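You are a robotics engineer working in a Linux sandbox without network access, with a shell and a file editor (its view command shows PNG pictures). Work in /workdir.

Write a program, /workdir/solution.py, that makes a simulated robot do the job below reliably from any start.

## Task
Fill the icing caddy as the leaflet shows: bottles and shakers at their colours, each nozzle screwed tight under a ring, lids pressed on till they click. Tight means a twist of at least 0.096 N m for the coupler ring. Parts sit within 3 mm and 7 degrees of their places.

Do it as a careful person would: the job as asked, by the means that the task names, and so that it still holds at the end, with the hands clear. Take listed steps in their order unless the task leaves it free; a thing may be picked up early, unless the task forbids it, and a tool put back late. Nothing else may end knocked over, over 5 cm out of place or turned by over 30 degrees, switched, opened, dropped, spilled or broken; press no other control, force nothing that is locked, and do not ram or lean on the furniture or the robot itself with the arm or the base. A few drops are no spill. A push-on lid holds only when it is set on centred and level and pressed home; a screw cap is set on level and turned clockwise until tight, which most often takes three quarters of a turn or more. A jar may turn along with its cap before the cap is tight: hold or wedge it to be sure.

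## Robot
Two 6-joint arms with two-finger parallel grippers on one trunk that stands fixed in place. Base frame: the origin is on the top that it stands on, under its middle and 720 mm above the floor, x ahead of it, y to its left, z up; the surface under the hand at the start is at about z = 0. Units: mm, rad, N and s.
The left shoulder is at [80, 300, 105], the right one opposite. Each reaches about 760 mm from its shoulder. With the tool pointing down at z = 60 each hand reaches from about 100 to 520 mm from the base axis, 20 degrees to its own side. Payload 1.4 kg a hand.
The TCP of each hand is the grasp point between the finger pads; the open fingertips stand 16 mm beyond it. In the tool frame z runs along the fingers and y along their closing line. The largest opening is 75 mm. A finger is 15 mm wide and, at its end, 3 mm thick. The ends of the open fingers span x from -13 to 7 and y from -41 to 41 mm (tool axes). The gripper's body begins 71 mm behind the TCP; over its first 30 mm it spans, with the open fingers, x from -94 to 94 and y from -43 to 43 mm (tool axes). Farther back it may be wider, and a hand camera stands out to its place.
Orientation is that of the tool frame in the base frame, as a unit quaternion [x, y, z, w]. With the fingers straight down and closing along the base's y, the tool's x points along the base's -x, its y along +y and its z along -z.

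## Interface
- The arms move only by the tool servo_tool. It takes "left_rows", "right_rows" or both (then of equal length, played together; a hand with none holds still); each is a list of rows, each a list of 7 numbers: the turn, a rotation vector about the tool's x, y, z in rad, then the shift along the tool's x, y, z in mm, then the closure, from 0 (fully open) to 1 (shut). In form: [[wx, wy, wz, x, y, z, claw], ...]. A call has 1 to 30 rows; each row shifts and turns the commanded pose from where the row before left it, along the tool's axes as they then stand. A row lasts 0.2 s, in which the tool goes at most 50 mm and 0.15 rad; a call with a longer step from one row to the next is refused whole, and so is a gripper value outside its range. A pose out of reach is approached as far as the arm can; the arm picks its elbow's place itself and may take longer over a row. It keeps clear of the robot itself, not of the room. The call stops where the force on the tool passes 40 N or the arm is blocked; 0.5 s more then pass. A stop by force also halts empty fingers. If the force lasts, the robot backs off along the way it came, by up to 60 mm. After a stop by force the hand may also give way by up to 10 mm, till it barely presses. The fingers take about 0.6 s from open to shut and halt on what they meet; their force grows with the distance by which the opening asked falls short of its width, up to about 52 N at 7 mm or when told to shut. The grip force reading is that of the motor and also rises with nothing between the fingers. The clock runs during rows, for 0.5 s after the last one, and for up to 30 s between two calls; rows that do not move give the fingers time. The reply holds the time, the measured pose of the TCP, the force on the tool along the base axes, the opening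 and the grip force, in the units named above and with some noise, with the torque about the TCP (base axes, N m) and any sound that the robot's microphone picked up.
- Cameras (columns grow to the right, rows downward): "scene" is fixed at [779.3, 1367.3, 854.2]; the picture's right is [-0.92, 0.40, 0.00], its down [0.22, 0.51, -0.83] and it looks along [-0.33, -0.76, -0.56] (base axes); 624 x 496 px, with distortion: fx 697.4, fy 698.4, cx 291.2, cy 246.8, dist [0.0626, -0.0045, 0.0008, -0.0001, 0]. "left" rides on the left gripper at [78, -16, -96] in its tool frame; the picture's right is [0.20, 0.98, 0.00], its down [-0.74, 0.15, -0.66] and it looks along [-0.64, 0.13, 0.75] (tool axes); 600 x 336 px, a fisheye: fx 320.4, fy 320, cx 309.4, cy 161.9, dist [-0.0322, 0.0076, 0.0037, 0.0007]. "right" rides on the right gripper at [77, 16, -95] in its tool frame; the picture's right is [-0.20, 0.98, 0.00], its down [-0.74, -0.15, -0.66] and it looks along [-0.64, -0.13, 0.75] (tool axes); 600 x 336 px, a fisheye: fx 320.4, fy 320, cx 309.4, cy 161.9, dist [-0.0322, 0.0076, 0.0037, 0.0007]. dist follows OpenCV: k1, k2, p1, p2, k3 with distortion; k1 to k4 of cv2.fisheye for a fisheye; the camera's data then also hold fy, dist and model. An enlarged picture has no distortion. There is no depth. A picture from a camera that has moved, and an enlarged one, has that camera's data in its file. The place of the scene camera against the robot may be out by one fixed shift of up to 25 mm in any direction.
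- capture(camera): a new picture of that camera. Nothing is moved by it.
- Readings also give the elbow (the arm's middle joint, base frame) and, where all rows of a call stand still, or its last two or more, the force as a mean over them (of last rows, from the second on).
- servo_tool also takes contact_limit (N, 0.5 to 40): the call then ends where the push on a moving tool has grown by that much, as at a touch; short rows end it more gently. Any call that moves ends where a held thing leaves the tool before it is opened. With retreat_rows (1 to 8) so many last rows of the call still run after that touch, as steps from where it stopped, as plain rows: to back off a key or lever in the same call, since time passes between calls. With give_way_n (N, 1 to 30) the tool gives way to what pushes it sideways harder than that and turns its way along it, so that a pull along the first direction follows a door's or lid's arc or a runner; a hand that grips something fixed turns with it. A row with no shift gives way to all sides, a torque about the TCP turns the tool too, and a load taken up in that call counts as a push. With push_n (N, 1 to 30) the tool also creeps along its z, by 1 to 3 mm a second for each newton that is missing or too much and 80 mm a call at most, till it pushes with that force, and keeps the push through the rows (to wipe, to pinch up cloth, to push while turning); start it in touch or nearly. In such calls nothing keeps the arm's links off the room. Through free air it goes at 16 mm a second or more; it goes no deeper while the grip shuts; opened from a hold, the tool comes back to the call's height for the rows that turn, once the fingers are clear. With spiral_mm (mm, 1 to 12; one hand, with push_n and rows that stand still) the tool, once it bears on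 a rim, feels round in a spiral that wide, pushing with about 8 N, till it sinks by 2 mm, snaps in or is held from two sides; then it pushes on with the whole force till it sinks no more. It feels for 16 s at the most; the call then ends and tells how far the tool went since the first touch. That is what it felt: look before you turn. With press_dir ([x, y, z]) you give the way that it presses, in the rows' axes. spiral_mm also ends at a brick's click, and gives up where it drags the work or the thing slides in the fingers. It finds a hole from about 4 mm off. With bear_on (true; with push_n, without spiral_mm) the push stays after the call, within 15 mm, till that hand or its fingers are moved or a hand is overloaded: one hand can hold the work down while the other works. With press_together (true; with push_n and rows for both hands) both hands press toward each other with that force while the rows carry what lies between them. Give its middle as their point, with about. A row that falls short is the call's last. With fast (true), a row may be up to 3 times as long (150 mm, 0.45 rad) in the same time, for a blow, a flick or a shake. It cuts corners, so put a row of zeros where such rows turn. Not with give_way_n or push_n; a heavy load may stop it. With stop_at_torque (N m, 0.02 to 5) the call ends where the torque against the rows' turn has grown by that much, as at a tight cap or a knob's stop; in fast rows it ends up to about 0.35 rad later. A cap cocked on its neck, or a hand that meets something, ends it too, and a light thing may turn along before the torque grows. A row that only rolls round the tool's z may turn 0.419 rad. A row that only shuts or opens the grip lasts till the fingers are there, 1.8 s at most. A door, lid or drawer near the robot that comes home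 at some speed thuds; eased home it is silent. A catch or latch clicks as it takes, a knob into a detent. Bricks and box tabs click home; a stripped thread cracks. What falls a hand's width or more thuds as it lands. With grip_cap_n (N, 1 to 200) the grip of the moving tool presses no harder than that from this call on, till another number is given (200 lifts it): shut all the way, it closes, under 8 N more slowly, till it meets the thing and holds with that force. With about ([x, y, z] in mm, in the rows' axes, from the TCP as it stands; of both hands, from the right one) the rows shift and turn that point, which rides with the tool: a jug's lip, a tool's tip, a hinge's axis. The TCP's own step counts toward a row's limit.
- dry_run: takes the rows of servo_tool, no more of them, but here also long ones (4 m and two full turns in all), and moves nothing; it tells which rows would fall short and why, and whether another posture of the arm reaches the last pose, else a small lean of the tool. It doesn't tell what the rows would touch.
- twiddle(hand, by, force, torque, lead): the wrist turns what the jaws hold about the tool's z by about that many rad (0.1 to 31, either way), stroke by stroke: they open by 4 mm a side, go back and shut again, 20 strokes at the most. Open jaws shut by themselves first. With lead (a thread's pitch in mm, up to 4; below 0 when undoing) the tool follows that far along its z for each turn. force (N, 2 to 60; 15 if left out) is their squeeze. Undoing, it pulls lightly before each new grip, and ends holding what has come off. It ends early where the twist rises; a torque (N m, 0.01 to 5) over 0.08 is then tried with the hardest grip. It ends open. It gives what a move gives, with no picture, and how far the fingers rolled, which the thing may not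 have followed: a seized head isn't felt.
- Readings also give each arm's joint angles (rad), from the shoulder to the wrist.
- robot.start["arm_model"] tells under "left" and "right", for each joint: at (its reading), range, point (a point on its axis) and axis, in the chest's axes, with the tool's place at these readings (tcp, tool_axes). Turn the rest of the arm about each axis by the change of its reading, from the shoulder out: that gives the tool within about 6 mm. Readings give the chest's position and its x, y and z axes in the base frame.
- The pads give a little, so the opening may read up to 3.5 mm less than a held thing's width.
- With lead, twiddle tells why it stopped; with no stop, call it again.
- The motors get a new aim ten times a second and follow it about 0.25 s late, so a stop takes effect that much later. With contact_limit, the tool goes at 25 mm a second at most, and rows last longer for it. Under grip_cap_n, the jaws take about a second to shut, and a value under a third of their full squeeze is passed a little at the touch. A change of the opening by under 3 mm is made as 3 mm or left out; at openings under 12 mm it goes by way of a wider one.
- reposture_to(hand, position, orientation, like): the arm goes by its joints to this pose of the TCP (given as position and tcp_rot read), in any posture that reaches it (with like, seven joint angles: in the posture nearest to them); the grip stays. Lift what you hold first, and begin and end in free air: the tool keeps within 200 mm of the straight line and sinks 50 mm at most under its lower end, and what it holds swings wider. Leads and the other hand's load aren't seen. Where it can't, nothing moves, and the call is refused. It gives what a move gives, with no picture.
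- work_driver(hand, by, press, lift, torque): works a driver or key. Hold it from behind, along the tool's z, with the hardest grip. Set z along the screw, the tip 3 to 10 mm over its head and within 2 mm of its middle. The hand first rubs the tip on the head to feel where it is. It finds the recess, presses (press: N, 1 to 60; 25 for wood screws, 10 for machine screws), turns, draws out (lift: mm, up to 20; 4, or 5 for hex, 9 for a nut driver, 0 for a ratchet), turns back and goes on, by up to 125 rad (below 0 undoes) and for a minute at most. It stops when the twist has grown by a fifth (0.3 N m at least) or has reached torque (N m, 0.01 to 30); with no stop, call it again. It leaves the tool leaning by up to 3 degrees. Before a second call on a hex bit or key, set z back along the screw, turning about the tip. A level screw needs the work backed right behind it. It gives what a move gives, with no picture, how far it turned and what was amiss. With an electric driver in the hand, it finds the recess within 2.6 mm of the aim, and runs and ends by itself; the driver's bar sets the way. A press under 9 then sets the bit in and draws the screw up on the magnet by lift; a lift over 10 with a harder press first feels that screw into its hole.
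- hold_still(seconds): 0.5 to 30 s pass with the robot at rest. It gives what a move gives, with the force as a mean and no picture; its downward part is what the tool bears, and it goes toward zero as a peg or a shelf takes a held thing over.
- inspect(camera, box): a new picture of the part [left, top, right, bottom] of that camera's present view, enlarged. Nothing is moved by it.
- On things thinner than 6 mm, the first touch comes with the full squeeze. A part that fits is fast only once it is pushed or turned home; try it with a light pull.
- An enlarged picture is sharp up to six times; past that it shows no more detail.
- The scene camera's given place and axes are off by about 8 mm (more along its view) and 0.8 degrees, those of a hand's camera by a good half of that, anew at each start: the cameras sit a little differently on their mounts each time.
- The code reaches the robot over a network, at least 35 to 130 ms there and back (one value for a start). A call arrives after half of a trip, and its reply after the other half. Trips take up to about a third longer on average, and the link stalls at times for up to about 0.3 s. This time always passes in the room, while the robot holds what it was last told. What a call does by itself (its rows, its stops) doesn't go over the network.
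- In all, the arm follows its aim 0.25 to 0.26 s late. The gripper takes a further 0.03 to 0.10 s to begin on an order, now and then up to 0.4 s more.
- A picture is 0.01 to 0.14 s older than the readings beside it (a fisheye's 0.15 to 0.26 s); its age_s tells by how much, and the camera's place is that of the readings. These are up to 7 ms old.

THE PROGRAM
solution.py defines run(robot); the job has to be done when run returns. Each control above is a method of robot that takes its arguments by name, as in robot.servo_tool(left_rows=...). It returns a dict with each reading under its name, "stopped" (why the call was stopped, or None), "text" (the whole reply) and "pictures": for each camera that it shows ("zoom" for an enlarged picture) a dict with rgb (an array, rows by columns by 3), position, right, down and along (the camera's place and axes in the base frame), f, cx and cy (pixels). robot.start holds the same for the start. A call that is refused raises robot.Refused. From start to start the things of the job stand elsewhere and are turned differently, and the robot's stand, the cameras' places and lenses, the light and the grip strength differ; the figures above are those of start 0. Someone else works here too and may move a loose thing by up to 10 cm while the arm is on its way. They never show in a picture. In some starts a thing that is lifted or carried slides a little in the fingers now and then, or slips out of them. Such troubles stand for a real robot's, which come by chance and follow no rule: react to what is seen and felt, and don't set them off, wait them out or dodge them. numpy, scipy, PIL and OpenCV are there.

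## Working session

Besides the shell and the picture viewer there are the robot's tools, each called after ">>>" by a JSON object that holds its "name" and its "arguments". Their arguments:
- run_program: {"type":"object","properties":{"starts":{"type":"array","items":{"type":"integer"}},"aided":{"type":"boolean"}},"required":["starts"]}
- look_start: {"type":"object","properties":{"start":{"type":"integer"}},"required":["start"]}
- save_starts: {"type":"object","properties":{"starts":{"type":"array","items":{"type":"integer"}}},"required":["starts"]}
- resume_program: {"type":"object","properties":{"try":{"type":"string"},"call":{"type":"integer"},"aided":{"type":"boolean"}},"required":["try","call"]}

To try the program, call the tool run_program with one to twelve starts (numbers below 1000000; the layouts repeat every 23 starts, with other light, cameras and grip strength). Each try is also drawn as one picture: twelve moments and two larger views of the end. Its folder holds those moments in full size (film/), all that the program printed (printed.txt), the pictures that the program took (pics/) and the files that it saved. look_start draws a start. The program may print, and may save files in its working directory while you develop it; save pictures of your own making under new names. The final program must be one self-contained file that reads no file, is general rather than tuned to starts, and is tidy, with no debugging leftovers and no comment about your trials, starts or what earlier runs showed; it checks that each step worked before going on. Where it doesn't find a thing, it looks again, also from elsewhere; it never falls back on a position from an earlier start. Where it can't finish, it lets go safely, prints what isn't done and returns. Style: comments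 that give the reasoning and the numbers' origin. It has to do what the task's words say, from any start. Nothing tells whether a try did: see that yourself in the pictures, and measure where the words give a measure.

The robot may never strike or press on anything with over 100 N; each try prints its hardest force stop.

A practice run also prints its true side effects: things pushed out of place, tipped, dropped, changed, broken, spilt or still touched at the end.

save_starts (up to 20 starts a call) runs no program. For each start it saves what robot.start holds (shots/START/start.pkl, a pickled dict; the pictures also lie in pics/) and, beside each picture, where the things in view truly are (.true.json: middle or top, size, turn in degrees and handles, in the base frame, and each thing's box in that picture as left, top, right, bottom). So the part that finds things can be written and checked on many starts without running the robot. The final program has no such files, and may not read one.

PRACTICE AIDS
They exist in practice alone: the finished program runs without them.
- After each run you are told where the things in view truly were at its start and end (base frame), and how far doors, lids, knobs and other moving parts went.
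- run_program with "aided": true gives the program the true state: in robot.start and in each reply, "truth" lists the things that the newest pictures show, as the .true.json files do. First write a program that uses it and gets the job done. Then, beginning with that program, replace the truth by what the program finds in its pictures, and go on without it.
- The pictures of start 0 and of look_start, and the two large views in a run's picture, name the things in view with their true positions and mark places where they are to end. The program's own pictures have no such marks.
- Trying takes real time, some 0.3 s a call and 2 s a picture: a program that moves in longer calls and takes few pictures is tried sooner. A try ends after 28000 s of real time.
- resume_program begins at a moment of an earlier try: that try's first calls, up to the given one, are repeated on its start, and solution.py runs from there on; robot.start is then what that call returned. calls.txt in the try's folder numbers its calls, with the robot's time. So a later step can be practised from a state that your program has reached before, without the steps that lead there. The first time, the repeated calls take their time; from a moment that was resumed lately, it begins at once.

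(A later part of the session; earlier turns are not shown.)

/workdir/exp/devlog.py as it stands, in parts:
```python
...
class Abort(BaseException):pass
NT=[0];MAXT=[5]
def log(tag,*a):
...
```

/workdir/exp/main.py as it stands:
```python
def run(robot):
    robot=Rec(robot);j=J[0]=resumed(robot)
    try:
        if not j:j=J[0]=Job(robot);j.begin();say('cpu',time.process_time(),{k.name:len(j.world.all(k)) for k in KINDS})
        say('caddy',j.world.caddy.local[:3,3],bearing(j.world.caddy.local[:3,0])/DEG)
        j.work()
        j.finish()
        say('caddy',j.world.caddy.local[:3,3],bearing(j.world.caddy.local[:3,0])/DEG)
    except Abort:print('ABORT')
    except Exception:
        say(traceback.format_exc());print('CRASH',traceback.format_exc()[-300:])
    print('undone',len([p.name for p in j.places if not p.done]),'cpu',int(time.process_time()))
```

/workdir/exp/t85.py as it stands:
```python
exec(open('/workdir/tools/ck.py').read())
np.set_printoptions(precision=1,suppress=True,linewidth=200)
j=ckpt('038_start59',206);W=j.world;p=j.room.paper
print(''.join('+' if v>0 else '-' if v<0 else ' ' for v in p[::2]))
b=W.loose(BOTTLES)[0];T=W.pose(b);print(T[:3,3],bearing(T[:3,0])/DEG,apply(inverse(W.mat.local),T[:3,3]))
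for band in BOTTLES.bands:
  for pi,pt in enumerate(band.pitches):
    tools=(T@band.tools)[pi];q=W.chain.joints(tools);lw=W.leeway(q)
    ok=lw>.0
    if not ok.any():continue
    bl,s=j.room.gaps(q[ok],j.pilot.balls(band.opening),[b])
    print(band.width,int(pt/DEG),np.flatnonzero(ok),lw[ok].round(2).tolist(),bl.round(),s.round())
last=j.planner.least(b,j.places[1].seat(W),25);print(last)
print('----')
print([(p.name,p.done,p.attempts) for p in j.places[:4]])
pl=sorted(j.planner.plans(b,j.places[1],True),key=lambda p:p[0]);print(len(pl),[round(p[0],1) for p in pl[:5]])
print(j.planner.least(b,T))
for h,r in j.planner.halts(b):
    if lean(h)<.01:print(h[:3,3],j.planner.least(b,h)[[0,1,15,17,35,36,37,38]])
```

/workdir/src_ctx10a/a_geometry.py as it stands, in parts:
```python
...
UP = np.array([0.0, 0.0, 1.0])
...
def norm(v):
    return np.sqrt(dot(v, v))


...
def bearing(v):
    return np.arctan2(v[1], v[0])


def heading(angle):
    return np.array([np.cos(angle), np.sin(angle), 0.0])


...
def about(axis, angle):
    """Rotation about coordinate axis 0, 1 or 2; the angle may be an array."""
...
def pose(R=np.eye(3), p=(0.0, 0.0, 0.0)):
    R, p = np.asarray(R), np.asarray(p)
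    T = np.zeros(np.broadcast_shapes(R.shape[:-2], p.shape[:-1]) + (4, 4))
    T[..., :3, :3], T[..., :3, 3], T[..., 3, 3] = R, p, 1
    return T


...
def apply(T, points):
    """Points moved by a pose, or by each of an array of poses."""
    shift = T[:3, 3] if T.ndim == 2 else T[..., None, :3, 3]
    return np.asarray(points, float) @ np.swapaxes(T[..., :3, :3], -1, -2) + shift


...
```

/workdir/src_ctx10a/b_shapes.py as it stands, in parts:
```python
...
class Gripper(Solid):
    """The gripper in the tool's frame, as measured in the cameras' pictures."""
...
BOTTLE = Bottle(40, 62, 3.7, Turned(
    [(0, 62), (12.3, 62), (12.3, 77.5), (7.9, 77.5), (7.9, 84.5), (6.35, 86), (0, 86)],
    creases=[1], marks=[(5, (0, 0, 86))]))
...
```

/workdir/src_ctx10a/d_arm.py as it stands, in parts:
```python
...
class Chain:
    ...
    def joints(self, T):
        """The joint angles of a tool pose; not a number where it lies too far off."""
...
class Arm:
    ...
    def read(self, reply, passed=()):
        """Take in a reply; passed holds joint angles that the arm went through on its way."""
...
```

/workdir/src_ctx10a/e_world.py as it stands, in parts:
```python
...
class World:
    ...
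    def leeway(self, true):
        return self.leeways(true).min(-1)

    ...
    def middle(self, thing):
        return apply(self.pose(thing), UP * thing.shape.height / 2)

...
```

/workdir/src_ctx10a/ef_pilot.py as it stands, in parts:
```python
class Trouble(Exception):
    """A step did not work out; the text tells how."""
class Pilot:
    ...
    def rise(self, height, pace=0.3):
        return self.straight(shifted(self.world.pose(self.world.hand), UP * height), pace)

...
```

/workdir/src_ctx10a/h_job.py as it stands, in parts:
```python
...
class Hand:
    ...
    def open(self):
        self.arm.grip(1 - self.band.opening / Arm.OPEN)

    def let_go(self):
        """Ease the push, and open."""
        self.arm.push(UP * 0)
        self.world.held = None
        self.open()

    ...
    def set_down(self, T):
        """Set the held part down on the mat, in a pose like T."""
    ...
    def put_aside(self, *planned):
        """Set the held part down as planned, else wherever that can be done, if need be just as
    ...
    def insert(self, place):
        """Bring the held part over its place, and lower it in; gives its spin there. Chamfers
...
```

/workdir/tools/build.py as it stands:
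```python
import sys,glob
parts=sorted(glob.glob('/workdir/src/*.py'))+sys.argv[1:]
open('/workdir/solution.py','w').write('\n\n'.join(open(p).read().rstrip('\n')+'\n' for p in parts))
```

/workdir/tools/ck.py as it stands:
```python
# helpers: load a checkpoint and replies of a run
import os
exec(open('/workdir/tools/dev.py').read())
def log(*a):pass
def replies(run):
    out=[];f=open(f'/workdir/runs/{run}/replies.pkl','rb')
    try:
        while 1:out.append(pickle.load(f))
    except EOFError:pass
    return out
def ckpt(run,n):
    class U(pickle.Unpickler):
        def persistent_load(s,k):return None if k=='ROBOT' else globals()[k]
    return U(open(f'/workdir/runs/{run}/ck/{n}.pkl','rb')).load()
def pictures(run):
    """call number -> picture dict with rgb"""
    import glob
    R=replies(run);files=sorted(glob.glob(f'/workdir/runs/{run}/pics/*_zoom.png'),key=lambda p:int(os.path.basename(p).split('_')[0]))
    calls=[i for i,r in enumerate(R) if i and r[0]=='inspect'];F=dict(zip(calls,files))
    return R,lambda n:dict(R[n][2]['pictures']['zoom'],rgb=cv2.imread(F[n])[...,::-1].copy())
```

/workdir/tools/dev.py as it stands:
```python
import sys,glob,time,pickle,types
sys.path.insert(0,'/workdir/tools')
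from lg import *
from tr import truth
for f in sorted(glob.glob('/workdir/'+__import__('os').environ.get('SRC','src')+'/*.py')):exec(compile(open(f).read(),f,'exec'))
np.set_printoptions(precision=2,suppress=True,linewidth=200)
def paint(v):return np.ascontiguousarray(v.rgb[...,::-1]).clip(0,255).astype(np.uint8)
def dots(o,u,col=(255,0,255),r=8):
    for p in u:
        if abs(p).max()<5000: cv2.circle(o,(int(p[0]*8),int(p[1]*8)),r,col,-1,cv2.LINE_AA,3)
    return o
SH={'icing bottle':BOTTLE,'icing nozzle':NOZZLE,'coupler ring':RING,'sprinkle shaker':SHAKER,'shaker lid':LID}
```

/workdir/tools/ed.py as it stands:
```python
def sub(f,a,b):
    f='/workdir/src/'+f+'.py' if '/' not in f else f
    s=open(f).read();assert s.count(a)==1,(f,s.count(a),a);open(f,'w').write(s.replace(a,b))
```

```bash
cd /workdir; export OPENBLAS_NUM_THREADS=1; cat > exp/t86.py <<'E'
exec(open('/workdir/tools/ck.py').read())
np.set_printoptions(precision=2,suppress=True,linewidth=200)
for run,n in (('038_start59',206),('038_start73',947)):
    j=ckpt(run,n);W=j.world
    r=np.arange(200,600,20.);b=-0.3
    spots=W.chain.base*[1,1,0]+r[:,None]*heading(b)
    print(run,W.errors[26:]);print(r)
    for z in (60,90):
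      for turn in (0,np.pi/2):
        q=W.chain.joints(pose(about(2,b+turn+0*r)@about(1,np.pi),spots+UP*z));print(z,W.leeway(q))
E
timeout 100 python3 exp/t86.py
```

```text
038_start59 [-19.49  -2.09  -0.45]
[200. 220. 240. 260. 280. 300. 320. 340. 360. 380. 400. 420. 440. 460. 480. 500. 520. 540. 560. 580.]
60 [ 0.41  0.41  0.4   0.39  0.37  0.34  0.31  0.27  0.22  0.16  0.08 -0.09 -0.6  -1.   -1.   -1.   -1.   -1.   -1.   -1.  ]
60 [ 0.4   0.41  0.41  0.41  0.4   0.39  0.37  0.34  0.31  0.27  0.22  0.16  0.09 -0.07 -0.61 -1.   -1.   -1.   -1.   -1.  ]
90 [ 0.29  0.29  0.28  0.27  0.25  0.23  0.19  0.15  0.1   0.04 -0.06 -0.53 -0.8  -1.   -1.   -1.   -1.   -1.   -1.   -1.  ]
90 [ 0.27  0.29  0.29  0.29  0.28  0.27  0.25  0.23  0.2   0.16  0.11  0.04 -0.06 -0.54 -0.77 -1.   -1.   -1.   -1.   -1.  ]
038_start73 [-11.25  -0.33   0.84]
[200. 220. 240. 260. 280. 300. 320. 340. 360. 380. 400. 420. 440. 460. 480. 500. 520. 540. 560. 580.]
60 [ 0.44  0.44  0.43  0.42  0.4   0.38  0.35  0.31  0.27  0.21  0.14  0.05 -0.23 -1.   -1.   -1.   -1.   -1.   -1.   -1.  ]
60 [ 0.42  0.43  0.44  0.44  0.43  0.42  0.4   0.38  0.35  0.31  0.27  0.22  0.15  0.06 -0.22 -1.   -1.   -1.   -1.   -1.  ]
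90 [ 0.32  0.32  0.31  0.3   0.29  0.26  0.23  0.2   0.15  0.09  0.01 -0.12 -0.43 -1.   -1.   -1.   -1.   -1.   -1.   -1.  ]
90 [ 0.29  0.31  0.32  0.32  0.31  0.3   0.29  0.26  0.24  0.2   0.15  0.1   0.02 -0.1  -0.38 -1.   -1.   -1.   -1.   -1.  ]
```

```bash
cd /workdir; export OPENBLAS_NUM_THREADS=1; cat > /tmp/e1.py <<'E'
import sys;sys.path.insert(0,'/workdir/tools')
from ed import sub
sub('g_plan','''        cost = (np.abs(norm(spots - self.chain.base) - 390) / 60 - free / 15 + 50 * (free < 35)
                + norm(spots - world.pose(thing)[:3, 3]) / 300)
''','''        upright = pose(about(2, bearing(spots - self.chain.base) + np.pi / 2) @ about(1, np.pi), spots + UP * 60)
        cost = (np.abs(norm(spots - self.chain.base) - 390) / 60 - free / 15 + 50 * (free < 35)
                + 5 * (world.leeway(self.chain.joints(upright)) < 0.05) + norm(spots - world.middle(thing)) / 300)
''')
sub('h_job','''            if self.world.held:
                with contextlib.suppress(Trouble):
                    self.set_down(T)
        if self.world.held:
            raise Trouble(f"the {thing.kind.name} cannot be put down")
''','''            try:
                return self.set_down(T)
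            except Trouble:
                if not self.world.held:
                    raise
        raise Trouble(f"the {thing.kind.name} cannot be put down")
''')
sub('h_job','''        with contextlib.suppress(Trouble):
            if not self.world.held and self.hand.band and 10 < self.arm.opening < self.hand.band.width + 3:
                self.hand.let_go()
            self.pilot.rise(45)
            tips = apply(self.world.pose(self.world.hand), UP * Gripper.TIP)
            if not self.world.held and tips[2] < BOTTLE.height + 20:  # a lost part may be between them
                self.pilot.rise(BOTTLE.height + 25 - tips[2])
        if self.world.held:
            self.hand.put_aside()
''','''        world, hand = self.world, self.hand
        if not world.held and hand.band and 10 < self.arm.opening < hand.band.width + 3:
            hand.let_go()
        with contextlib.suppress(Trouble):
            self.pilot.rise(45)
        with contextlib.suppress(Trouble):
            if world.held:
                hand.put_aside()
        if world.held:
            raise Trouble(f"a {world.held.kind.name} cannot be put down")
        tips = apply(world.pose(world.hand), UP * Gripper.TIP)
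        with contextlib.suppress(Trouble):
            if tips[2] < BOTTLE.height + 20:  # a lost part may stand between them
                self.pilot.rise(BOTTLE.height + 25 - tips[2])
''')
E
python3 /tmp/e1.py; grep -n "def bearing" -A4 src/a_geometry.py; timeout 200 python3 exp/t85.py | tail -8
```

```text
37:def bearing(v):
38-    return np.arctan2(v[1], v[0])
39-
40-
41-def heading(angle):
40 -105 [3] [0.08] [-84.] [-13.]
24.6 -70 [16 17 18 19 20 21 22] [0.17, 0.38, 0.47, 0.5, 0.46, 0.36, 0.1] [6. 6. 6. 6. 6. 6. 6.] [51. 41. 60. 56. 54. 46. 14.]
24.6 -63 [17 18 19 20 21] [0.26, 0.37, 0.4, 0.36, 0.23] [23. 23. 23. 23. 23.] [37. 51. 57. 55. 54.]
24.6 -56 [17 18 19 20] [0.03, 0.21, 0.25, 0.19] [41. 40. 40. 40.] [39. 60. 58. 55.]
[1.4 1.  1.5 0.8 2.3 0.9 3.1 1.2 inf 1.5 inf 1.9 inf 2.4 inf 2.8 inf 4.  inf inf inf inf inf inf inf inf inf inf inf inf inf inf inf inf inf 3.  2.4 1.9 1.5 1.2 0.9 0.7 0.5 0.5 1.4 2.4 1.4 1.3 1.6
 2.3]
----
[('pink bottle', np.True_, 2), ('blue bottle', False, 0), ('green bottle', np.True_, 3), ('orange bottle', np.True_, 2)]Traceback (most recent call last):
  File "/workdir/exp/t85.py", line 16, in <module>
    pl=sorted(j.planner.plans(b,j.places[1],True),key=lambda p:p[0]);print(len(pl),[round(p[0],1) for p in pl[:5]])
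              ~~~~~~~~~~~~~~~^^^^^^^^^^^^^^^^^^^^
  File "/workdir/src/g_plan.py", line 101, in plans
    halts = list(self.halts(thing))
  File "/workdir/src/g_plan.py", line 65, in halts
    upright = pose(about(2, bearing(spots - self.chain.base) + np.pi / 2) @ about(1, np.pi), spots + UP * 60)
  File "/workdir/src/a_geometry.py", line 69, in pose
    T = np.zeros(np.broadcast_shapes(R.shape[:-2], p.shape[:-1]) + (4, 4))
                 ~~~~~~~~~~~~~~~~~~~^^^^^^^^^^^^^^^^^^^^^^^^^^^^
    return _broadcast_shape(*arrays)
    b = np.broadcast(*args[:32])
ValueError: shape mismatch: objects cannot be broadcast to a single shape.  Mismatch is between arg 0 with shape (3,) and arg 1 with shape (611,).
```

```bash
cd /workdir; export OPENBLAS_NUM_THREADS=1; cat > /tmp/e1.py <<'E'
import sys;sys.path.insert(0,'/workdir/tools')
from ed import sub
sub('g_plan','''        upright = pose(about(2, bearing(spots - self.chain.base) + np.pi / 2) @ about(1, np.pi), spots + UP * 60)
        cost = (np.abs(norm(spots - self.chain.base) - 390) / 60 - free / 15 + 50 * (free < 35)
                + 5 * (world.leeway(self.chain.joints(upright)) < 0.05) + norm(spots - world.middle(thing)) / 300)
''','''        out = spots - self.chain.base
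        upright = self.chain.joints(pose(about(2, bearing(out.T) + np.pi / 2) @ about(1, np.pi), spots + UP * 60))
        cost = (np.abs(norm(out) - 390) / 60 + 5 * (world.leeway(upright) < 0.05) - free / 15 + 50 * (free < 35)
                + norm(spots - world.middle(thing)) / 300)
''')
E
python3 /tmp/e1.py;  timeout 200 python3 exp/t85.py | tail -8; cat src/a_geometry.py | sed -n 1,139p
```

```text
----
[('pink bottle', np.True_, 2), ('blue bottle', False, 0), ('green bottle', np.True_, 3), ('orange bottle', np.True_, 2)]
17 [np.float64(11.8), np.float64(11.8), np.float64(11.8), np.float64(11.9), np.float64(12.5)]
[inf inf inf inf inf inf inf inf inf inf inf inf inf inf inf 2.2 inf 6.1 inf inf inf inf inf inf inf inf inf inf inf inf inf inf inf inf inf 2.9 2.4 2.2 inf inf inf inf inf inf inf inf inf inf inf
 inf]
[479.9 309.6   6. ] [0.9 0.5 1.9 6.1 2.9 2.3 1.9 1.5]
[426.9 362.6   6. ] [0.6 0.3 1.9 4.6 2.8 2.4 1.9 1.5]
[342.  277.8   6. ] [0.3 0.2 2.1 3.4 3.  2.5 2.  1.6]
import contextlib
import itertools

import cv2
import numpy as np
from scipy.ndimage import gaussian_filter1d, minimum_filter
from scipy.optimize import linear_sum_assignment
from scipy.spatial.transform import Rotation

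cv2.setNumThreads(1)  # the pictures are small, and the room's clock runs on processor time

# ---------------------------------------------------------------------------------------------
# Geometry. A pose is a 4 x 4 matrix; lengths are in mm and angles in rad. A "step" is a small
# change of a pose: a rotation vector about the pose's own origin, then a shift (parent's axes).
# ---------------------------------------------------------------------------------------------
DEG = np.pi / 180
UP = np.array([0.0, 0.0, 1.0])


def dot(a, b):
    return np.einsum("...i,...i->...", a, b)


def norm(v):
    return np.sqrt(dot(v, v))


def unit(v):
    v = np.asarray(v, float)
    return v / np.maximum(norm(v), 1e-12)[..., None]


def wrap(angle, period=2 * np.pi):
    return (angle + period / 2) % period - period / 2


def bearing(v):
    return np.arctan2(v[1], v[0])


def heading(angle):
    return np.array([np.cos(angle), np.sin(angle), 0.0])


def rotation(vector):
    return cv2.Rodrigues(np.asarray(vector, float))[0]


def about(axis, angle):
    """Rotation about coordinate axis 0, 1 or 2; the angle may be an array."""
    c, s = np.cos(angle), np.sin(angle)
    i, j = (axis + 1) % 3, (axis + 2) % 3
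    R = np.zeros(np.shape(angle) + (3, 3))
    R[..., axis, axis] = 1
    R[..., i, i], R[..., i, j], R[..., j, i], R[..., j, j] = c, -s, s, c
    return R


def turn_onto(a, b):
    """The least rotation that takes the unit vector a onto b."""
    axis = np.cross(a, b)
    if norm(axis) < 1e-9:
        axis = np.cross(a, [0.6, 0.8, 0.0] if abs(a[2]) > 0.5 else UP)
    return rotation(unit(axis) * np.arctan2(norm(np.cross(a, b)), a @ b))


def pose(R=np.eye(3), p=(0.0, 0.0, 0.0)):
    R, p = np.asarray(R), np.asarray(p)
    T = np.zeros(np.broadcast_shapes(R.shape[:-2], p.shape[:-1]) + (4, 4))
    T[..., :3, :3], T[..., :3, 3], T[..., 3, 3] = R, p, 1
    return T


def inverse(T):
    return pose(T[:3, :3].T, -T[:3, :3].T @ T[:3, 3])


def apply(T, points):
    """Points moved by a pose, or by each of an array of poses."""
    shift = T[:3, 3] if T.ndim == 2 else T[..., None, :3, 3]
    return np.asarray(points, float) @ np.swapaxes(T[..., :3, :3], -1, -2) + shift


def shifted(T, shift):
    T = T.copy()
    T[..., :3, 3] += shift
    return T


def stepped(T, step):
    return pose(rotation(step[:3]) @ T[:3, :3], T[:3, 3] + step[3:])


def step_between(A, B):
    turn = Rotation.from_matrix(B[:3, :3] @ A[:3, :3].T).as_rotvec()
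    return np.r_[turn, B[:3, 3] - A[:3, 3]]


def lean(T):
    """Angle between a pose's z axis and the vertical."""
    return np.arccos(np.clip(T[2, 2], -1, 1))


def righted(T):
    return pose(turn_onto(T[:3, 2], UP) @ T[:3, :3], T[:3, 3])


def spread(tilt=0.0, spin=0.0, across=0.0, height=0.0):
    """Covariance of a step from its standard deviations, in degrees and mm."""
    return np.diag(np.square([tilt * DEG, tilt * DEG, spin * DEG, across, across, height]))


def in_axes(covariance, R):
    """A step's covariance after its axes have been turned by R."""
    B = np.kron(np.eye(2), R)
    return B @ covariance @ B.T


def box_distance(points, half):
    d = np.abs(points) - half
    return norm(np.maximum(d, 0)) + np.minimum(d.max(-1), 0)


def segment_distance(points, a, b):
    t = np.clip(dot(points - a, b - a) / dot(b - a, b - a), 0, 1)
    return norm(points - a - t[..., None] * (b - a))


def polygon_distance(points, corners):
    """Signed distance of plane points from a polygon, negative inside."""
    distance = np.full(points.shape[:-1], np.inf)
    inside = np.zeros(points.shape[:-1], bool)
    x, y = points[..., 0], points[..., 1]
    for a, b in zip(corners, np.roll(corners, -1, 0)):
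        distance = np.minimum(distance, segment_distance(points, a, b))
        if a[1] != b[1]:
            crossing = a[0] + (y - a[1]) * (b[0] - a[0]) / (b[1] - a[1])
            inside ^= ((a[1] > y) != (b[1] > y)) & (x < crossing)
    return np.where(inside, -distance, distance)
```

```bash
cd /workdir; sed -i 's/^NT=\[0\];MAXT=\[5\]/NT=[0];MAXT=[9]/' exp/devlog.py; python3 tools/build.py exp/devlog.py exp/main.py; python3 tools/lint.py
```

```text
attr? P copy 1394
unused ['__getattr__', 'persistent_id', 'persistent_load']
```

>>> {"name": "run_program", "arguments": {"starts": [95,97,98,99,100,101,105,108,109,110,111,113]}}

```text
start 95: the program ran to its end; ended at 1810 s after 930 calls; force stops 0; side effects: none; picture: runs/039_start95/film.png
truly, at the start (base frame, mm): sprinkle shaker middle [640.0, 554.0, 32.0], turned -113.0 degrees; icing bottle middle [564.0, 402.0, 49.0], turned -70.0 degrees; icing nozzle middle [435.0, 322.0, 22.0], turned 116.0 degrees; icing bottle middle [658.0, 339.0, 49.0], turned -135.0 degrees; icing nozzle middle [341.0, 246.0, 22.0], turned -51.0 degrees; icing bottle middle [670.0, 405.0, 49.0], turned -126.0 degrees; icing nozzle middle [257.0, 256.0, 22.0], turned 112.0 degrees; icing bottle middle [731.0, 433.0, 49.0], turned -58.0 degrees; icing nozzle middle [219.0, 234.0, 19.0], turned -137.0 degrees; sprinkle shaker middle [473.0, 618.0, 26.0], turned 64.0 degrees; sprinkle shaker middle [394.0, 464.0, 16.0], turned -136.0 degrees; coupler ring middle [209.0, 53.0, 14.0], turned -135.0 degrees; coupler ring middle [170.0, -6.0, 14.0], turned 34.0 degrees; coupler ring middle [139.0, 215.0, 8.0], turned -175.0 degrees; coupler ring middle [110.0, 53.0, 14.0], turned -135.0 degrees;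 shaker lid middle [258.0, 4.0, 13.0], turned -135.0 degrees
truly, at the end (base frame, mm): sprinkle shaker middle [353.0, 163.0, 38.0], turned -103.0 degrees; icing bottle middle [466.0, 185.0, 55.0], turned -135.0 degrees; icing nozzle middle [467.0, 185.0, 106.0], turned 63.0 degrees; icing bottle middle [422.0, 140.0, 55.0], turned -47.0 degrees; icing nozzle middle [421.0, 140.0, 106.0], turned -128.0 degrees; icing bottle middle [376.0, 94.0, 55.0], turned 133.0 degrees; icing nozzle middle [376.0, 95.0, 106.0], turned -27.0 degrees; icing bottle middle [331.0, 49.0, 55.0], turned -137.0 degrees; icing nozzle middle [331.0, 49.0, 106.0], turned 153.0 degrees; sprinkle shaker middle [398.0, 208.0, 38.0], turned -171.0 degrees; sprinkle shaker middle [308.0, 118.0, 38.0], turned 123.0 degrees; coupler ring middle [422.0, 140.0, 88.0], turned -117.0 degrees; coupler ring middle [466.0, 185.0, 88.0], turned 81.0 degrees; coupler ring middle [331.0, 49.0, 88.0], turned 37.0 degrees; coupler ring middle [376.0, 94.0, 88.0], turned -22.0 degrees; shaker lid middle [398.0, 208.0, 63.0], turned -5.0 degrees
undone 0 cpu 109

start 97: the program ran to its end; ended at 1868 s after 941 calls; force stops 0; side effects: none; picture: runs/039_start97/film.png
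truly, at the start (base frame, mm): sprinkle shaker middle [567.0, 633.0, 16.0], turned -141.0 degrees; icing bottle middle [597.0, 400.0, 49.0], turned -135.0 degrees; icing nozzle middle [371.0, 399.0, 16.0], turned -120.0 degrees; icing bottle middle [658.0, 339.0, 49.0], turned -135.0 degrees; icing nozzle middle [296.0, 223.0, 22.0], turned -163.0 degrees; icing bottle middle [622.0, 464.0, 49.0], turned -157.0 degrees; icing nozzle middle [256.0, 170.0, 22.0], turned -100.0 degrees; icing bottle middle [718.0, 400.0, 49.0], turned -135.0 degrees; icing nozzle middle [187.0, 165.0, 22.0], turned -40.0 degrees; sprinkle shaker middle [396.0, 628.0, 26.0], turned -177.0 degrees; sprinkle shaker middle [490.0, 433.0, 32.0], turned 6.0 degrees; coupler ring middle [209.0, 53.0, 14.0], turned -135.0 degrees; coupler ring middle [159.0, 4.0, 14.0], turned -135.0 degrees; coupler ring middle [159.0, 103.0, 14.0], turned -135.0 degrees; coupler ring middle [121.0, 64.0, 14.0], turned -59.0 degrees; shaker lid middle [258.0, 4.0, 13.0], turned -135.0 degrees
truly, at the end (base frame, mm): sprinkle shaker middle [353.0, 163.0, 38.0], turned 117.0 degrees; icing bottle middle [467.0, 184.0, 55.0], turned -45.0 degrees; icing nozzle middle [375.0, 95.0, 106.0], turned -106.0 degrees; icing bottle middle [421.0, 139.0, 55.0], turned -45.0 degrees; icing nozzle middle [467.0, 185.0, 106.0], turned -119.0 degrees; icing bottle middle [376.0, 94.0, 55.0], turned 134.0 degrees; icing nozzle middle [330.0, 50.0, 106.0], turned 106.0 degrees; icing bottle middle [330.0, 49.0, 55.0], turned 134.0 degrees; icing nozzle middle [422.0, 139.0, 106.0], turned -53.0 degrees; sprinkle shaker middle [398.0, 208.0, 38.0], turned -89.0 degrees; sprinkle shaker middle [308.0, 118.0, 38.0],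 turned -39.0 degrees; coupler ring middle [421.0, 139.0, 88.0], turned -114.0 degrees; coupler ring middle [467.0, 184.0, 88.0], turned -76.0 degrees; coupler ring middle [376.0, 94.0, 88.0], turned -36.0 degrees; coupler ring middle [330.0, 49.0, 88.0], turned 45.0 degrees; shaker lid middle [398.0, 208.0, 63.0], turned -5.0 degrees
undone 0 cpu 115

start 98: the program ran to its end; ended at 1880 s after 1024 calls; force stops 0; side effects: none; picture: runs/039_start98/film.png
truly, at the start (base frame, mm): sprinkle shaker middle [482.0, 540.0, 16.0], turned -129.0 degrees; icing bottle middle [598.0, 400.0, 49.0], turned -135.0 degrees; icing nozzle middle [381.0, 342.0, 22.0], turned 144.0 degrees; icing bottle middle [699.0, 330.0, 49.0], turned 172.0 degrees; icing nozzle middle [313.0, 298.0, 22.0], turned -146.0 degrees; icing bottle middle [658.0, 460.0, 49.0], turned -135.0 degrees; icing nozzle middle [232.0, 248.0, 19.0], turned 37.0 degrees; icing bottle middle [718.0, 400.0, 49.0], turned -135.0 degrees; icing nozzle middle [218.0, 138.0, 22.0], turned -25.0 degrees; sprinkle shaker middle [589.0, 486.0, 32.0], turned -89.0 degrees; sprinkle shaker middle [460.0, 346.0, 32.0], turned -174.0 degrees; coupler ring middle [220.0, 43.0, 14.0], turned 112.0 degrees; coupler ring middle [159.0, 4.0, 14.0], turned -135.0 degrees; coupler ring middle [149.0, 280.0, 8.0], turned 35.0 degrees; coupler ring middle [125.0, 54.0, 14.0], turned -115.0 degrees; shaker lid middle [289.0, -5.0, 13.0], turned -127.0 degrees
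truly, at the end (base frame, mm): sprinkle shaker middle [353.0, 163.0, 38.0], turned -149.0 degrees; icing bottle middle [467.0, 185.0, 55.0], turned -137.0 degrees; icing nozzle middle [466.0, 185.0, 106.0], turned 130.0 degrees; icing bottle middle [421.0, 139.0, 55.0], turned -136.0 degrees; icing nozzle middle [376.0, 95.0, 106.0], turned 179.0 degrees; icing bottle middle [376.0, 94.0, 55.0], turned -137.0 degrees; icing nozzle middle [331.0, 49.0, 106.0], turned -36.0 degrees; icing bottle middle [331.0, 49.0, 55.0], turned 134.0 degrees; icing nozzle middle [421.0, 139.0, 106.0], turned 85.0 degrees; sprinkle shaker middle [398.0, 208.0, 38.0], turned -55.0 degrees; sprinkle shaker middle [308.0, 117.0, 38.0], turned -131.0 degrees; coupler ring middle [421.0, 139.0, 88.0], turned 177.0 degrees; coupler ring middle [467.0, 185.0, 88.0], turned -63.0 degrees; coupler ring middle [331.0, 49.0, 88.0], turned -132.0 degrees; coupler ring middle [376.0, 94.0, 88.0], turned 8.0 degrees; shaker lid middle [353.0, 163.0, 63.0], turned -25.0 degrees
a bottle slipped out of the fingers
a bottle slipped out of the fingers
undone 0 cpu 128

start 99: the program ran to its end; ended at 1555 s after 822 calls; force stops 0; side effects: none; picture: runs/039_start99/film.png
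truly, at the start (base frame, mm): sprinkle shaker middle [205.0, -30.0, 32.0], turned -90.0 degrees; icing bottle middle [309.0, -145.0, 49.0], turned -118.0 degrees; icing nozzle middle [135.0, -316.0, 16.0], turned -64.0 degrees; icing bottle middle [399.0, -129.0, 49.0], turned 28.0 degrees; icing nozzle middle [61.0, -470.0, 16.0], turned 156.0 degrees; icing bottle middle [264.0, -69.0, 49.0], turned 49.0 degrees; icing nozzle middle [152.0, -528.0, 22.0], turned 54.0 degrees; icing bottle middle [375.0, -60.0, 49.0], turned -90.0 degrees; icing nozzle middle [108.0, -622.0, 16.0], turned 180.0 degrees; sprinkle shaker middle [168.0, -83.0, 32.0], turned -142.0 degrees; sprinkle shaker middle [201.0, -261.0, 32.0], turned -109.0 degrees; coupler ring middle [260.0, -665.0, 14.0], turned -90.0 degrees; coupler ring middle [260.0, -735.0, 14.0], turned -90.0 degrees; coupler ring middle [178.0, -594.0, 14.0], turned -77.0 degrees; coupler ring middle [210.0, -760.0, 14.0], turned 1.0 degrees; shaker lid middle [330.0, -665.0, 13.0], turned -90.0 degrees
truly, at the end (base frame, mm): sprinkle shaker middle [284.0, -485.0, 38.0], turned 115.0 degrees; icing bottle middle [349.0, -389.0, 55.0], turned -180.0 degrees; icing nozzle middle [348.0, -580.0, 106.0], turned 47.0 degrees; icing bottle middle [348.0, -454.0, 55.0], turned 0.0 degrees; icing nozzle middle [348.0, -453.0, 106.0], turned -140.0 degrees; icing bottle middle [349.0, -518.0, 55.0], turned -1.0 degrees; icing nozzle middle [348.0, -517.0, 106.0], turned 77.0 degrees; icing bottle middle [348.0, -580.0, 55.0], turned 180.0 degrees; icing nozzle middle [349.0, -389.0, 106.0], turned -129.0 degrees; sprinkle shaker middle [285.0, -421.0, 38.0], turned 71.0 degrees; sprinkle shaker middle [285.0,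 -548.0, 38.0], turned 91.0 degrees; coupler ring middle [348.0, -454.0, 88.0], turned -45.0 degrees; coupler ring middle [349.0, -518.0, 88.0], turned -111.0 degrees; coupler ring middle [349.0, -389.0, 88.0], turned -20.0 degrees; coupler ring middle [348.0, -580.0, 88.0], turned 16.0 degrees; shaker lid middle [285.0, -421.0, 63.0], turned -60.0 degrees
undone 0 cpu 88

start 100: the program ran to its end; ended at 1663 s after 865 calls; force stops 0; side effects: none; picture: runs/039_start100/film.png
truly, at the start (base frame, mm): sprinkle shaker middle [642.0, 591.0, 32.0], turned 27.0 degrees; icing bottle middle [597.0, 470.0, 49.0], turned -135.0 degrees; icing nozzle middle [379.0, 416.0, 22.0], turned -15.0 degrees; icing bottle middle [673.0, 410.0, 49.0], turned 177.0 degrees; icing nozzle middle [210.0, 350.0, 16.0], turned -123.0 degrees; icing bottle middle [690.0, 546.0, 49.0], turned 30.0 degrees; icing nozzle middle [258.0, 238.0, 22.0], turned 75.0 degrees; icing bottle middle [718.0, 470.0, 49.0], turned -135.0 degrees; icing nozzle middle [164.0, 405.0, 16.0], turned -100.0 degrees; sprinkle shaker middle [470.0, 650.0, 26.0], turned 140.0 degrees; sprinkle shaker middle [466.0, 518.0, 32.0], turned -27.0 degrees; coupler ring middle [209.0, 124.0, 14.0], turned -135.0 degrees; coupler ring middle [159.0, 74.0, 14.0], turned -135.0 degrees; coupler ring middle [178.0, 167.0, 14.0], turned 158.0 degrees; coupler ring middle [119.0, 136.0, 14.0], turned -144.0 degrees; shaker lid middle [260.0, 64.0, 13.0], turned 90.0 degrees
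truly, at the end (base frame, mm): sprinkle shaker middle [353.0, 233.0, 38.0], turned 46.0 degrees; icing bottle middle [467.0, 256.0, 55.0], turned -138.0 degrees; icing nozzle middle [466.0, 256.0, 106.0], turned -37.0 degrees; icing bottle middle [421.0, 210.0, 55.0], turned -135.0 degrees; icing nozzle middle [421.0, 210.0, 106.0], turned -165.0 degrees; icing bottle middle [376.0, 164.0, 55.0], turned -45.0 degrees; icing nozzle middle [330.0, 119.0, 106.0], turned 2.0 degrees; icing bottle middle [331.0, 119.0, 55.0], turned 134.0 degrees; icing nozzle middle [376.0, 164.0, 106.0], turned 124.0 degrees; sprinkle shaker middle [398.0, 279.0, 38.0], turned -69.0 degrees; sprinkle shaker middle [308.0, 188.0, 38.0], turned -87.0 degrees; coupler ring middle [421.0, 210.0, 88.0], turned -15.0 degrees; coupler ring middle [467.0, 256.0, 88.0], turned -53.0 degrees; coupler ring middle [376.0, 164.0, 88.0], turned 145.0 degrees; coupler ring middle [331.0, 119.0, 88.0], turned 100.0 degrees; shaker lid middle [353.0, 233.0, 63.0], turned -155.0 degrees
a bottle slipped out of the fingers
undone 0 cpu 109

start 101: the program ran to its end; ended at 1686 s after 909 calls; force stops 0; side effects: none; picture: runs/039_start101/film.png
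truly, at the start (base frame, mm): sprinkle shaker middle [499.0, 649.0, 26.0], turned 137.0 degrees; icing bottle middle [598.0, 400.0, 49.0], turned -135.0 degrees; icing nozzle middle [387.0, 314.0, 22.0], turned 72.0 degrees; icing bottle middle [658.0, 339.0, 49.0], turned -135.0 degrees; icing nozzle middle [335.0, 286.0, 22.0], turned -79.0 degrees; icing bottle middle [657.0, 460.0, 49.0], turned -135.0 degrees; icing nozzle middle [250.0, 148.0, 22.0], turned -145.0 degrees; icing bottle middle [740.0, 442.0, 49.0], turned 115.0 degrees; icing nozzle middle [161.0, 183.0, 16.0], turned 16.0 degrees; sprinkle shaker middle [432.0, 589.0, 26.0], turned -55.0 degrees; sprinkle shaker middle [443.0, 402.0, 32.0], turned 136.0 degrees; coupler ring middle [209.0, 53.0, 14.0], turned -135.0 degrees; coupler ring middle [156.0, -16.0, 14.0], turned -77.0 degrees; coupler ring middle [130.0, 142.0, 12.0], turned -140.0 degrees; coupler ring middle [99.0, 78.0, 14.0], turned -47.0 degrees; shaker lid middle [258.0, 4.0, 13.0], turned -135.0 degrees
truly, at the end (base frame, mm): sprinkle shaker middle [353.0, 163.0, 38.0], turned 140.0 degrees; icing bottle middle [467.0, 184.0, 55.0], turned -46.0 degrees; icing nozzle middle [421.0, 140.0, 106.0], turned 10.0 degrees; icing bottle middle [421.0, 139.0, 55.0], turned -45.0 degrees; icing nozzle middle [467.0, 185.0, 106.0], turned -113.0 degrees; icing bottle middle [375.0, 94.0, 55.0], turned -135.0 degrees; icing nozzle middle [375.0, 95.0, 106.0], turned -124.0 degrees; icing bottle middle [331.0, 49.0, 55.0], turned -46.0 degrees; icing nozzle middle [331.0, 49.0, 106.0], turned -90.0 degrees; sprinkle shaker middle [398.0, 208.0, 38.0], turned -110.0 degrees; sprinkle shaker middle [307.0, 117.0, 38.0], turned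 167.0 degrees; coupler ring middle [467.0, 184.0, 88.0], turned -107.0 degrees; coupler ring middle [421.0, 139.0, 88.0], turned -56.0 degrees; coupler ring middle [375.0, 94.0, 88.0], turned 95.0 degrees; coupler ring middle [331.0, 49.0, 88.0], turned 178.0 degrees; shaker lid middle [353.0, 163.0, 63.0], turned -5.0 degrees
undone 0 cpu 97

start 105: the program ran to its end; ended at 2100 s after 1199 calls; force stops 0; side effects: none; picture: runs/039_start105/film.png
truly, at the start (base frame, mm): sprinkle shaker middle [609.0, 624.0, 26.0], turned 117.0 degrees; icing bottle middle [564.0, 416.0, 49.0], turned 180.0 degrees; icing nozzle middle [384.0, 332.0, 22.0], turned -132.0 degrees; icing bottle middle [689.0, 315.0, 49.0], turned -102.0 degrees; icing nozzle middle [261.0, 285.0, 16.0], turned 4.0 degrees; icing bottle middle [642.0, 472.0, 49.0], turned -36.0 degrees; icing nozzle middle [265.0, 209.0, 22.0], turned -135.0 degrees; icing bottle middle [716.0, 431.0, 49.0], turned -76.0 degrees; icing nozzle middle [141.0, 250.0, 16.0], turned 5.0 degrees; sprinkle shaker middle [549.0, 531.0, 32.0], turned 155.0 degrees; sprinkle shaker middle [491.0, 392.0, 32.0], turned 68.0 degrees; coupler ring middle [209.0, 53.0, 14.0], turned -135.0 degrees; coupler ring middle [176.0, 8.0, 14.0], turned -45.0 degrees; coupler ring middle [197.0, 112.0, 14.0], turned 39.0 degrees; coupler ring middle [121.0, 143.0, 11.0], turned -81.0 degrees; shaker lid middle [278.0, 1.0, 13.0], turned -19.0 degrees
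truly, at the end (base frame, mm): sprinkle shaker middle [354.0, 163.0, 38.0], turned 87.0 degrees; icing bottle middle [467.0, 186.0, 55.0], turned 134.0 degrees; icing nozzle middle [467.0, 185.0, 106.0], turned -135.0 degrees; icing bottle middle [422.0, 140.0, 55.0], turned -134.0 degrees; icing nozzle middle [377.0, 94.0, 106.0], turned 13.0 degrees; icing bottle middle [377.0, 94.0, 55.0], turned -136.0 degrees; icing nozzle middle [422.0, 140.0, 106.0], turned -109.0 degrees; icing bottle middle [331.0, 50.0, 55.0], turned 134.0 degrees; icing nozzle middle [332.0, 50.0, 106.0], turned -164.0 degrees; sprinkle shaker middle [308.0, 117.0, 38.0], turned 133.0 degrees; sprinkle shaker middle [399.0, 208.0, 38.0], turned 38.0 degrees; coupler ring middle [422.0, 140.0, 88.0], turned -116.0 degrees; coupler ring middle [467.0, 186.0, 88.0], turned 31.0 degrees; coupler ring middle [377.0, 94.0, 88.0], turned 17.0 degrees; coupler ring middle [331.0, 50.0, 88.0], turned 138.0 degrees; shaker lid middle [354.0, 163.0, 63.0], turned 130.0 degrees
undone 0 cpu 118

start 108: the program ran to its end; ended at 1836 s after 1034 calls; force stops 0; side effects: none; picture: runs/039_start108/film.png
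truly, at the start (base frame, mm): sprinkle shaker middle [615.0, 651.0, 32.0], turned -86.0 degrees; icing bottle middle [525.0, 433.0, 49.0], turned -108.0 degrees; icing nozzle middle [294.0, 428.0, 16.0], turned 123.0 degrees; icing bottle middle [720.0, 382.0, 49.0], turned -129.0 degrees; icing nozzle middle [302.0, 330.0, 22.0], turned -132.0 degrees; icing bottle middle [651.0, 567.0, 49.0], turned 150.0 degrees; icing nozzle middle [253.0, 313.0, 22.0], turned 34.0 degrees; icing bottle middle [700.0, 471.0, 49.0], turned 55.0 degrees; icing nozzle middle [264.0, 247.0, 22.0], turned -91.0 degrees; sprinkle shaker middle [569.0, 562.0, 32.0], turned -135.0 degrees; sprinkle shaker middle [449.0, 463.0, 32.0], turned 162.0 degrees; coupler ring middle [209.0, 124.0, 14.0], turned -135.0 degrees; coupler ring middle [159.0, 74.0, 14.0], turned -135.0 degrees; coupler ring middle [139.0, 198.0, 14.0], turned -167.0 degrees; coupler ring middle [110.0, 124.0, 14.0], turned -135.0 degrees; shaker lid middle [284.0, 54.0, 13.0], turned -23.0 degrees
truly, at the end (base frame, mm): sprinkle shaker middle [353.0, 234.0, 38.0], turned -102.0 degrees; icing bottle middle [466.0, 256.0, 55.0], turned -135.0 degrees; icing nozzle middle [466.0, 256.0, 106.0], turned 81.0 degrees; icing bottle middle [421.0, 211.0, 55.0], turned -138.0 degrees; icing nozzle middle [421.0, 211.0, 106.0], turned -167.0 degrees; icing bottle middle [376.0, 165.0, 55.0], turned 43.0 degrees; icing nozzle middle [331.0, 119.0, 106.0], turned 33.0 degrees; icing bottle middle [331.0, 119.0, 55.0], turned -46.0 degrees; icing nozzle middle [376.0, 165.0, 106.0], turned -168.0 degrees; sprinkle shaker middle [399.0, 278.0, 38.0], turned -137.0 degrees; sprinkle shaker middle [308.0, 188.0, 38.0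], turned 104.0 degrees; coupler ring middle [466.0, 256.0, 88.0], turned -48.0 degrees; coupler ring middle [421.0, 211.0, 88.0], turned -81.0 degrees; coupler ring middle [331.0, 119.0, 88.0], turned 64.0 degrees; coupler ring middle [376.0, 165.0, 88.0], turned 100.0 degrees; shaker lid middle [353.0, 234.0, 63.0], turned 115.0 degrees
undone 0 cpu 113

start 109: the program ran to its end; ended at 1807 s after 995 calls; force stops 0; side effects: none; picture: runs/039_start109/film.png
truly, at the start (base frame, mm): sprinkle shaker middle [580.0, 577.0, 32.0], turned 125.0 degrees; icing bottle middle [517.0, 361.0, 49.0], turned 126.0 degrees; icing nozzle middle [391.0, 406.0, 19.0], turned -171.0 degrees; icing bottle middle [658.0, 339.0, 49.0], turned -135.0 degrees; icing nozzle middle [219.0, 348.0, 16.0], turned -173.0 degrees; icing bottle middle [665.0, 502.0, 49.0], turned -97.0 degrees; icing nozzle middle [148.0, 270.0, 16.0], turned 48.0 degrees; icing bottle middle [716.0, 437.0, 49.0], turned 21.0 degrees; icing nozzle middle [239.0, 223.0, 22.0], turned -54.0 degrees; sprinkle shaker middle [558.0, 524.0, 32.0], turned 118.0 degrees; sprinkle shaker middle [473.0, 456.0, 32.0], turned 25.0 degrees; coupler ring middle [209.0, 53.0, 14.0], turned -135.0 degrees; coupler ring middle [159.0, 4.0, 14.0], turned -135.0 degrees; coupler ring middle [185.0, 204.0, 11.0], turned 22.0 degrees; coupler ring middle [117.0, 80.0, 14.0], turned 93.0 degrees; shaker lid middle [258.0, 19.0, 13.0], turned 16.0 degrees
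truly, at the end (base frame, mm): sprinkle shaker middle [353.0, 162.0, 38.0], turned 144.0 degrees; icing bottle middle [467.0, 184.0, 55.0], turned 44.0 degrees; icing nozzle middle [421.0, 140.0, 106.0], turned -150.0 degrees; icing bottle middle [421.0, 140.0, 55.0], turned -137.0 degrees; icing nozzle middle [467.0, 184.0, 106.0], turned -150.0 degrees; icing bottle middle [376.0, 94.0, 55.0], turned 135.0 degrees; icing nozzle middle [331.0, 49.0, 106.0], turned -135.0 degrees; icing bottle middle [331.0, 49.0, 55.0], turned -136.0 degrees; icing nozzle middle [376.0, 93.0, 106.0], turned -99.0 degrees; sprinkle shaker middle [308.0, 118.0, 38.0], turned 129.0 degrees; sprinkle shaker middle [399.0, 208.0, 38.0], turned 56.0 degrees; coupler ring middle [421.0, 140.0, 88.0], turned -117.0 degrees; coupler ring middle [467.0, 184.0, 88.0], turned -76.0 degrees; coupler ring middle [376.0, 94.0, 88.0], turned -29.0 degrees; coupler ring middle [331.0, 49.0, 88.0], turned -164.0 degrees; shaker lid middle [353.0, 162.0, 63.0], turned 175.0 degrees
undone 0 cpu 105

start 110: the program ran to its end; ended at 2222 s after 1206 calls; force stops 0; side effects: none; picture: runs/039_start110/film.png
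truly, at the start (base frame, mm): sprinkle shaker middle [575.0, 642.0, 16.0], turned -134.0 degrees; icing bottle middle [593.0, 435.0, 49.0], turned 86.0 degrees; icing nozzle middle [395.0, 423.0, 16.0], turned 133.0 degrees; icing bottle middle [717.0, 380.0, 49.0], turned 108.0 degrees; icing nozzle middle [354.0, 323.0, 22.0], turned 146.0 degrees; icing bottle middle [717.0, 528.0, 49.0], turned 88.0 degrees; icing nozzle middle [278.0, 346.0, 16.0], turned 17.0 degrees; icing bottle middle [758.0, 462.0, 49.0], turned 177.0 degrees; icing nozzle middle [231.0, 284.0, 8.0], turned -142.0 degrees; sprinkle shaker middle [638.0, 520.0, 32.0], turned 59.0 degrees; sprinkle shaker middle [510.0, 412.0, 32.0], turned -69.0 degrees; coupler ring middle [244.0, 88.0, 14.0], turned -135.0 degrees; coupler ring middle [193.0, 22.0, 14.0], turned 90.0 degrees; coupler ring middle [192.0, 207.0, 11.0], turned 12.0 degrees; coupler ring middle [168.0, 107.0, 14.0], turned -25.0 degrees; shaker lid middle [313.0, 21.0, 13.0], turned 137.0 degrees
truly, at the end (base frame, mm): sprinkle shaker middle [389.0, 198.0, 38.0], turned 134.0 degrees; icing bottle middle [502.0, 221.0, 55.0], turned 43.0 degrees; icing nozzle middle [411.0, 131.0, 106.0], turned 150.0 degrees; icing bottle middle [457.0, 175.0, 55.0], turned 136.0 degrees; icing nozzle middle [503.0, 221.0, 106.0], turned 141.0 degrees; icing bottle middle [412.0, 130.0, 55.0], turned -48.0 degrees; icing nozzle middle [458.0, 175.0, 106.0], turned 21.0 degrees; icing bottle middle [366.0, 85.0, 55.0], turned -47.0 degrees; icing nozzle middle [366.0, 85.0, 106.0], turned -85.0 degrees; sprinkle shaker middle [343.0, 153.0, 38.0], turned 63.0 degrees; sprinkle shaker middle [434.0, 244.0, 38.0], turned -88.0 degrees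; coupler ring middle [457.0, 175.0, 88.0], turned -102.0 degrees; coupler ring middle [502.0, 221.0, 88.0], turned 138.0 degrees; coupler ring middle [366.0, 85.0, 88.0], turned -64.0 degrees; coupler ring middle [412.0, 130.0, 88.0], turned 21.0 degrees; shaker lid middle [389.0, 198.0, 63.0], turned -125.0 degrees
undone 0 cpu 162

start 111: the program ran to its end; ended at 1609 s after 836 calls; force stops 0; side effects: none; picture: runs/039_start111/film.png
truly, at the start (base frame, mm): sprinkle shaker middle [89.0, 14.0, 26.0], turned -99.0 degrees; icing bottle middle [261.0, -188.0, 49.0], turned -172.0 degrees; icing nozzle middle [170.0, -327.0, 22.0], turned 179.0 degrees; icing bottle middle [405.0, -134.0, 49.0], turned -117.0 degrees; icing bottle middle [207.0, -119.0, 49.0], turned -51.0 degrees; icing nozzle middle [151.0, -538.0, 22.0], turned -54.0 degrees; icing bottle middle [352.0, -43.0, 49.0], turned 6.0 degrees; icing nozzle middle [170.0, -589.0, 22.0], turned 44.0 degrees; sprinkle shaker middle [9.0, -99.0, 26.0], turned 122.0 degrees; sprinkle shaker middle [165.0, -214.0, 32.0], turned 135.0 degrees; coupler ring middle [269.0, -672.0, 14.0], turned -105.0 degrees; coupler ring middle [260.0, -735.0, 14.0], turned -90.0 degrees; coupler ring middle [19.0, -693.0, 8.0], turned 26.0 degrees; coupler ring middle [205.0, -756.0, 14.0], turned 157.0 degrees; shaker lid middle [330.0, -665.0, 13.0], turned -90.0 degrees; shaker lid middle [330.0, -735.0, 13.0], turned -90.0 degrees
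truly, at the end (base frame, mm): sprinkle shaker middle [285.0, -484.0, 38.0], turned 112.0 degrees; icing bottle middle [350.0, -389.0, 55.0], turned 180.0 degrees; icing nozzle middle [348.0, -518.0, 106.0], turned -62.0 degrees; icing bottle middle [348.0, -454.0, 55.0], turned 90.0 degrees; icing nozzle middle [348.0, -582.0, 106.0], turned 31.0 degrees; icing bottle middle [348.0, -517.0, 55.0], turned -91.0 degrees; icing nozzle middle [349.0, -454.0, 106.0], turned 28.0 degrees; icing bottle middle [348.0, -582.0, 55.0], turned -90.0 degrees; icing nozzle middle [350.0, -389.0, 106.0], turned 99.0 degrees; sprinkle shaker middle [285.0, -420.0, 38.0], turned -172.0 degrees; sprinkle shaker middle [285.0, -548.0, 38.0], turned 60.0 degrees; coupler ring middle [348.0, -454.0, 88.0], turned -50.0 degrees; coupler ring middle [348.0, -517.0, 88.0], turned -119.0 degrees; coupler ring middle [350.0, -389.0, 88.0], turned 99.0 degrees; coupler ring middle [348.0, -582.0, 88.0], turned -114.0 degrees; shaker lid middle [285.0, -420.0, 63.0], turned -55.0 degrees
undone 0 cpu 95

start 113: the program ran to its end; ended at 1689 s after 882 calls; force stops 0; side effects: none; picture: runs/039_start113/film.png
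truly, at the start (base frame, mm): sprinkle shaker middle [419.0, 682.0, 26.0], turned 13.0 degrees; icing bottle middle [515.0, 426.0, 49.0], turned -14.0 degrees; icing nozzle middle [383.0, 377.0, 22.0], turned -145.0 degrees; icing bottle middle [658.0, 410.0, 49.0], turned -135.0 degrees; icing nozzle middle [330.0, 334.0, 22.0], turned 68.0 degrees; icing bottle middle [657.0, 530.0, 49.0], turned -135.0 degrees; icing nozzle middle [180.0, 297.0, 8.0], turned -126.0 degrees; icing bottle middle [692.0, 464.0, 49.0], turned -114.0 degrees; icing nozzle middle [233.0, 216.0, 22.0], turned -35.0 degrees; sprinkle shaker middle [579.0, 569.0, 32.0], turned 62.0 degrees; sprinkle shaker middle [479.0, 507.0, 32.0], turned 118.0 degrees; coupler ring middle [209.0, 124.0, 14.0], turned -135.0 degrees; coupler ring middle [159.0, 74.0, 14.0], turned -135.0 degrees; coupler ring middle [194.0, 366.0, 8.0], turned -147.0 degrees; coupler ring middle [110.0, 124.0, 14.0], turned -135.0 degrees; shaker lid middle [252.0, 83.0, 13.0], turned -17.0 degrees
truly, at the end (base frame, mm): sprinkle shaker middle [353.0, 232.0, 38.0], turned -99.0 degrees; icing bottle middle [467.0, 255.0, 55.0], turned -45.0 degrees; icing nozzle middle [421.0, 210.0, 106.0], turned 171.0 degrees; icing bottle middle [421.0, 210.0, 55.0], turned -136.0 degrees; icing nozzle middle [467.0, 255.0, 106.0], turned 34.0 degrees; icing bottle middle [376.0, 164.0, 55.0], turned 135.0 degrees; icing nozzle middle [331.0, 120.0, 106.0], turned -87.0 degrees; icing bottle middle [331.0, 120.0, 55.0], turned -137.0 degrees; icing nozzle middle [376.0, 164.0, 106.0], turned -73.0 degrees; sprinkle shaker middle [399.0, 279.0, 38.0], turned 76.0 degrees; sprinkle shaker middle [308.0, 188.0, 38.0],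 turned -128.0 degrees; coupler ring middle [467.0, 255.0, 88.0], turned -96.0 degrees; coupler ring middle [421.0, 210.0, 88.0], turned -21.0 degrees; coupler ring middle [376.0, 164.0, 88.0], turned 155.0 degrees; coupler ring middle [331.0, 120.0, 88.0], turned 101.0 degrees; shaker lid middle [399.0, 279.0, 63.0], turned 115.0 degrees
undone 0 cpu 103
```

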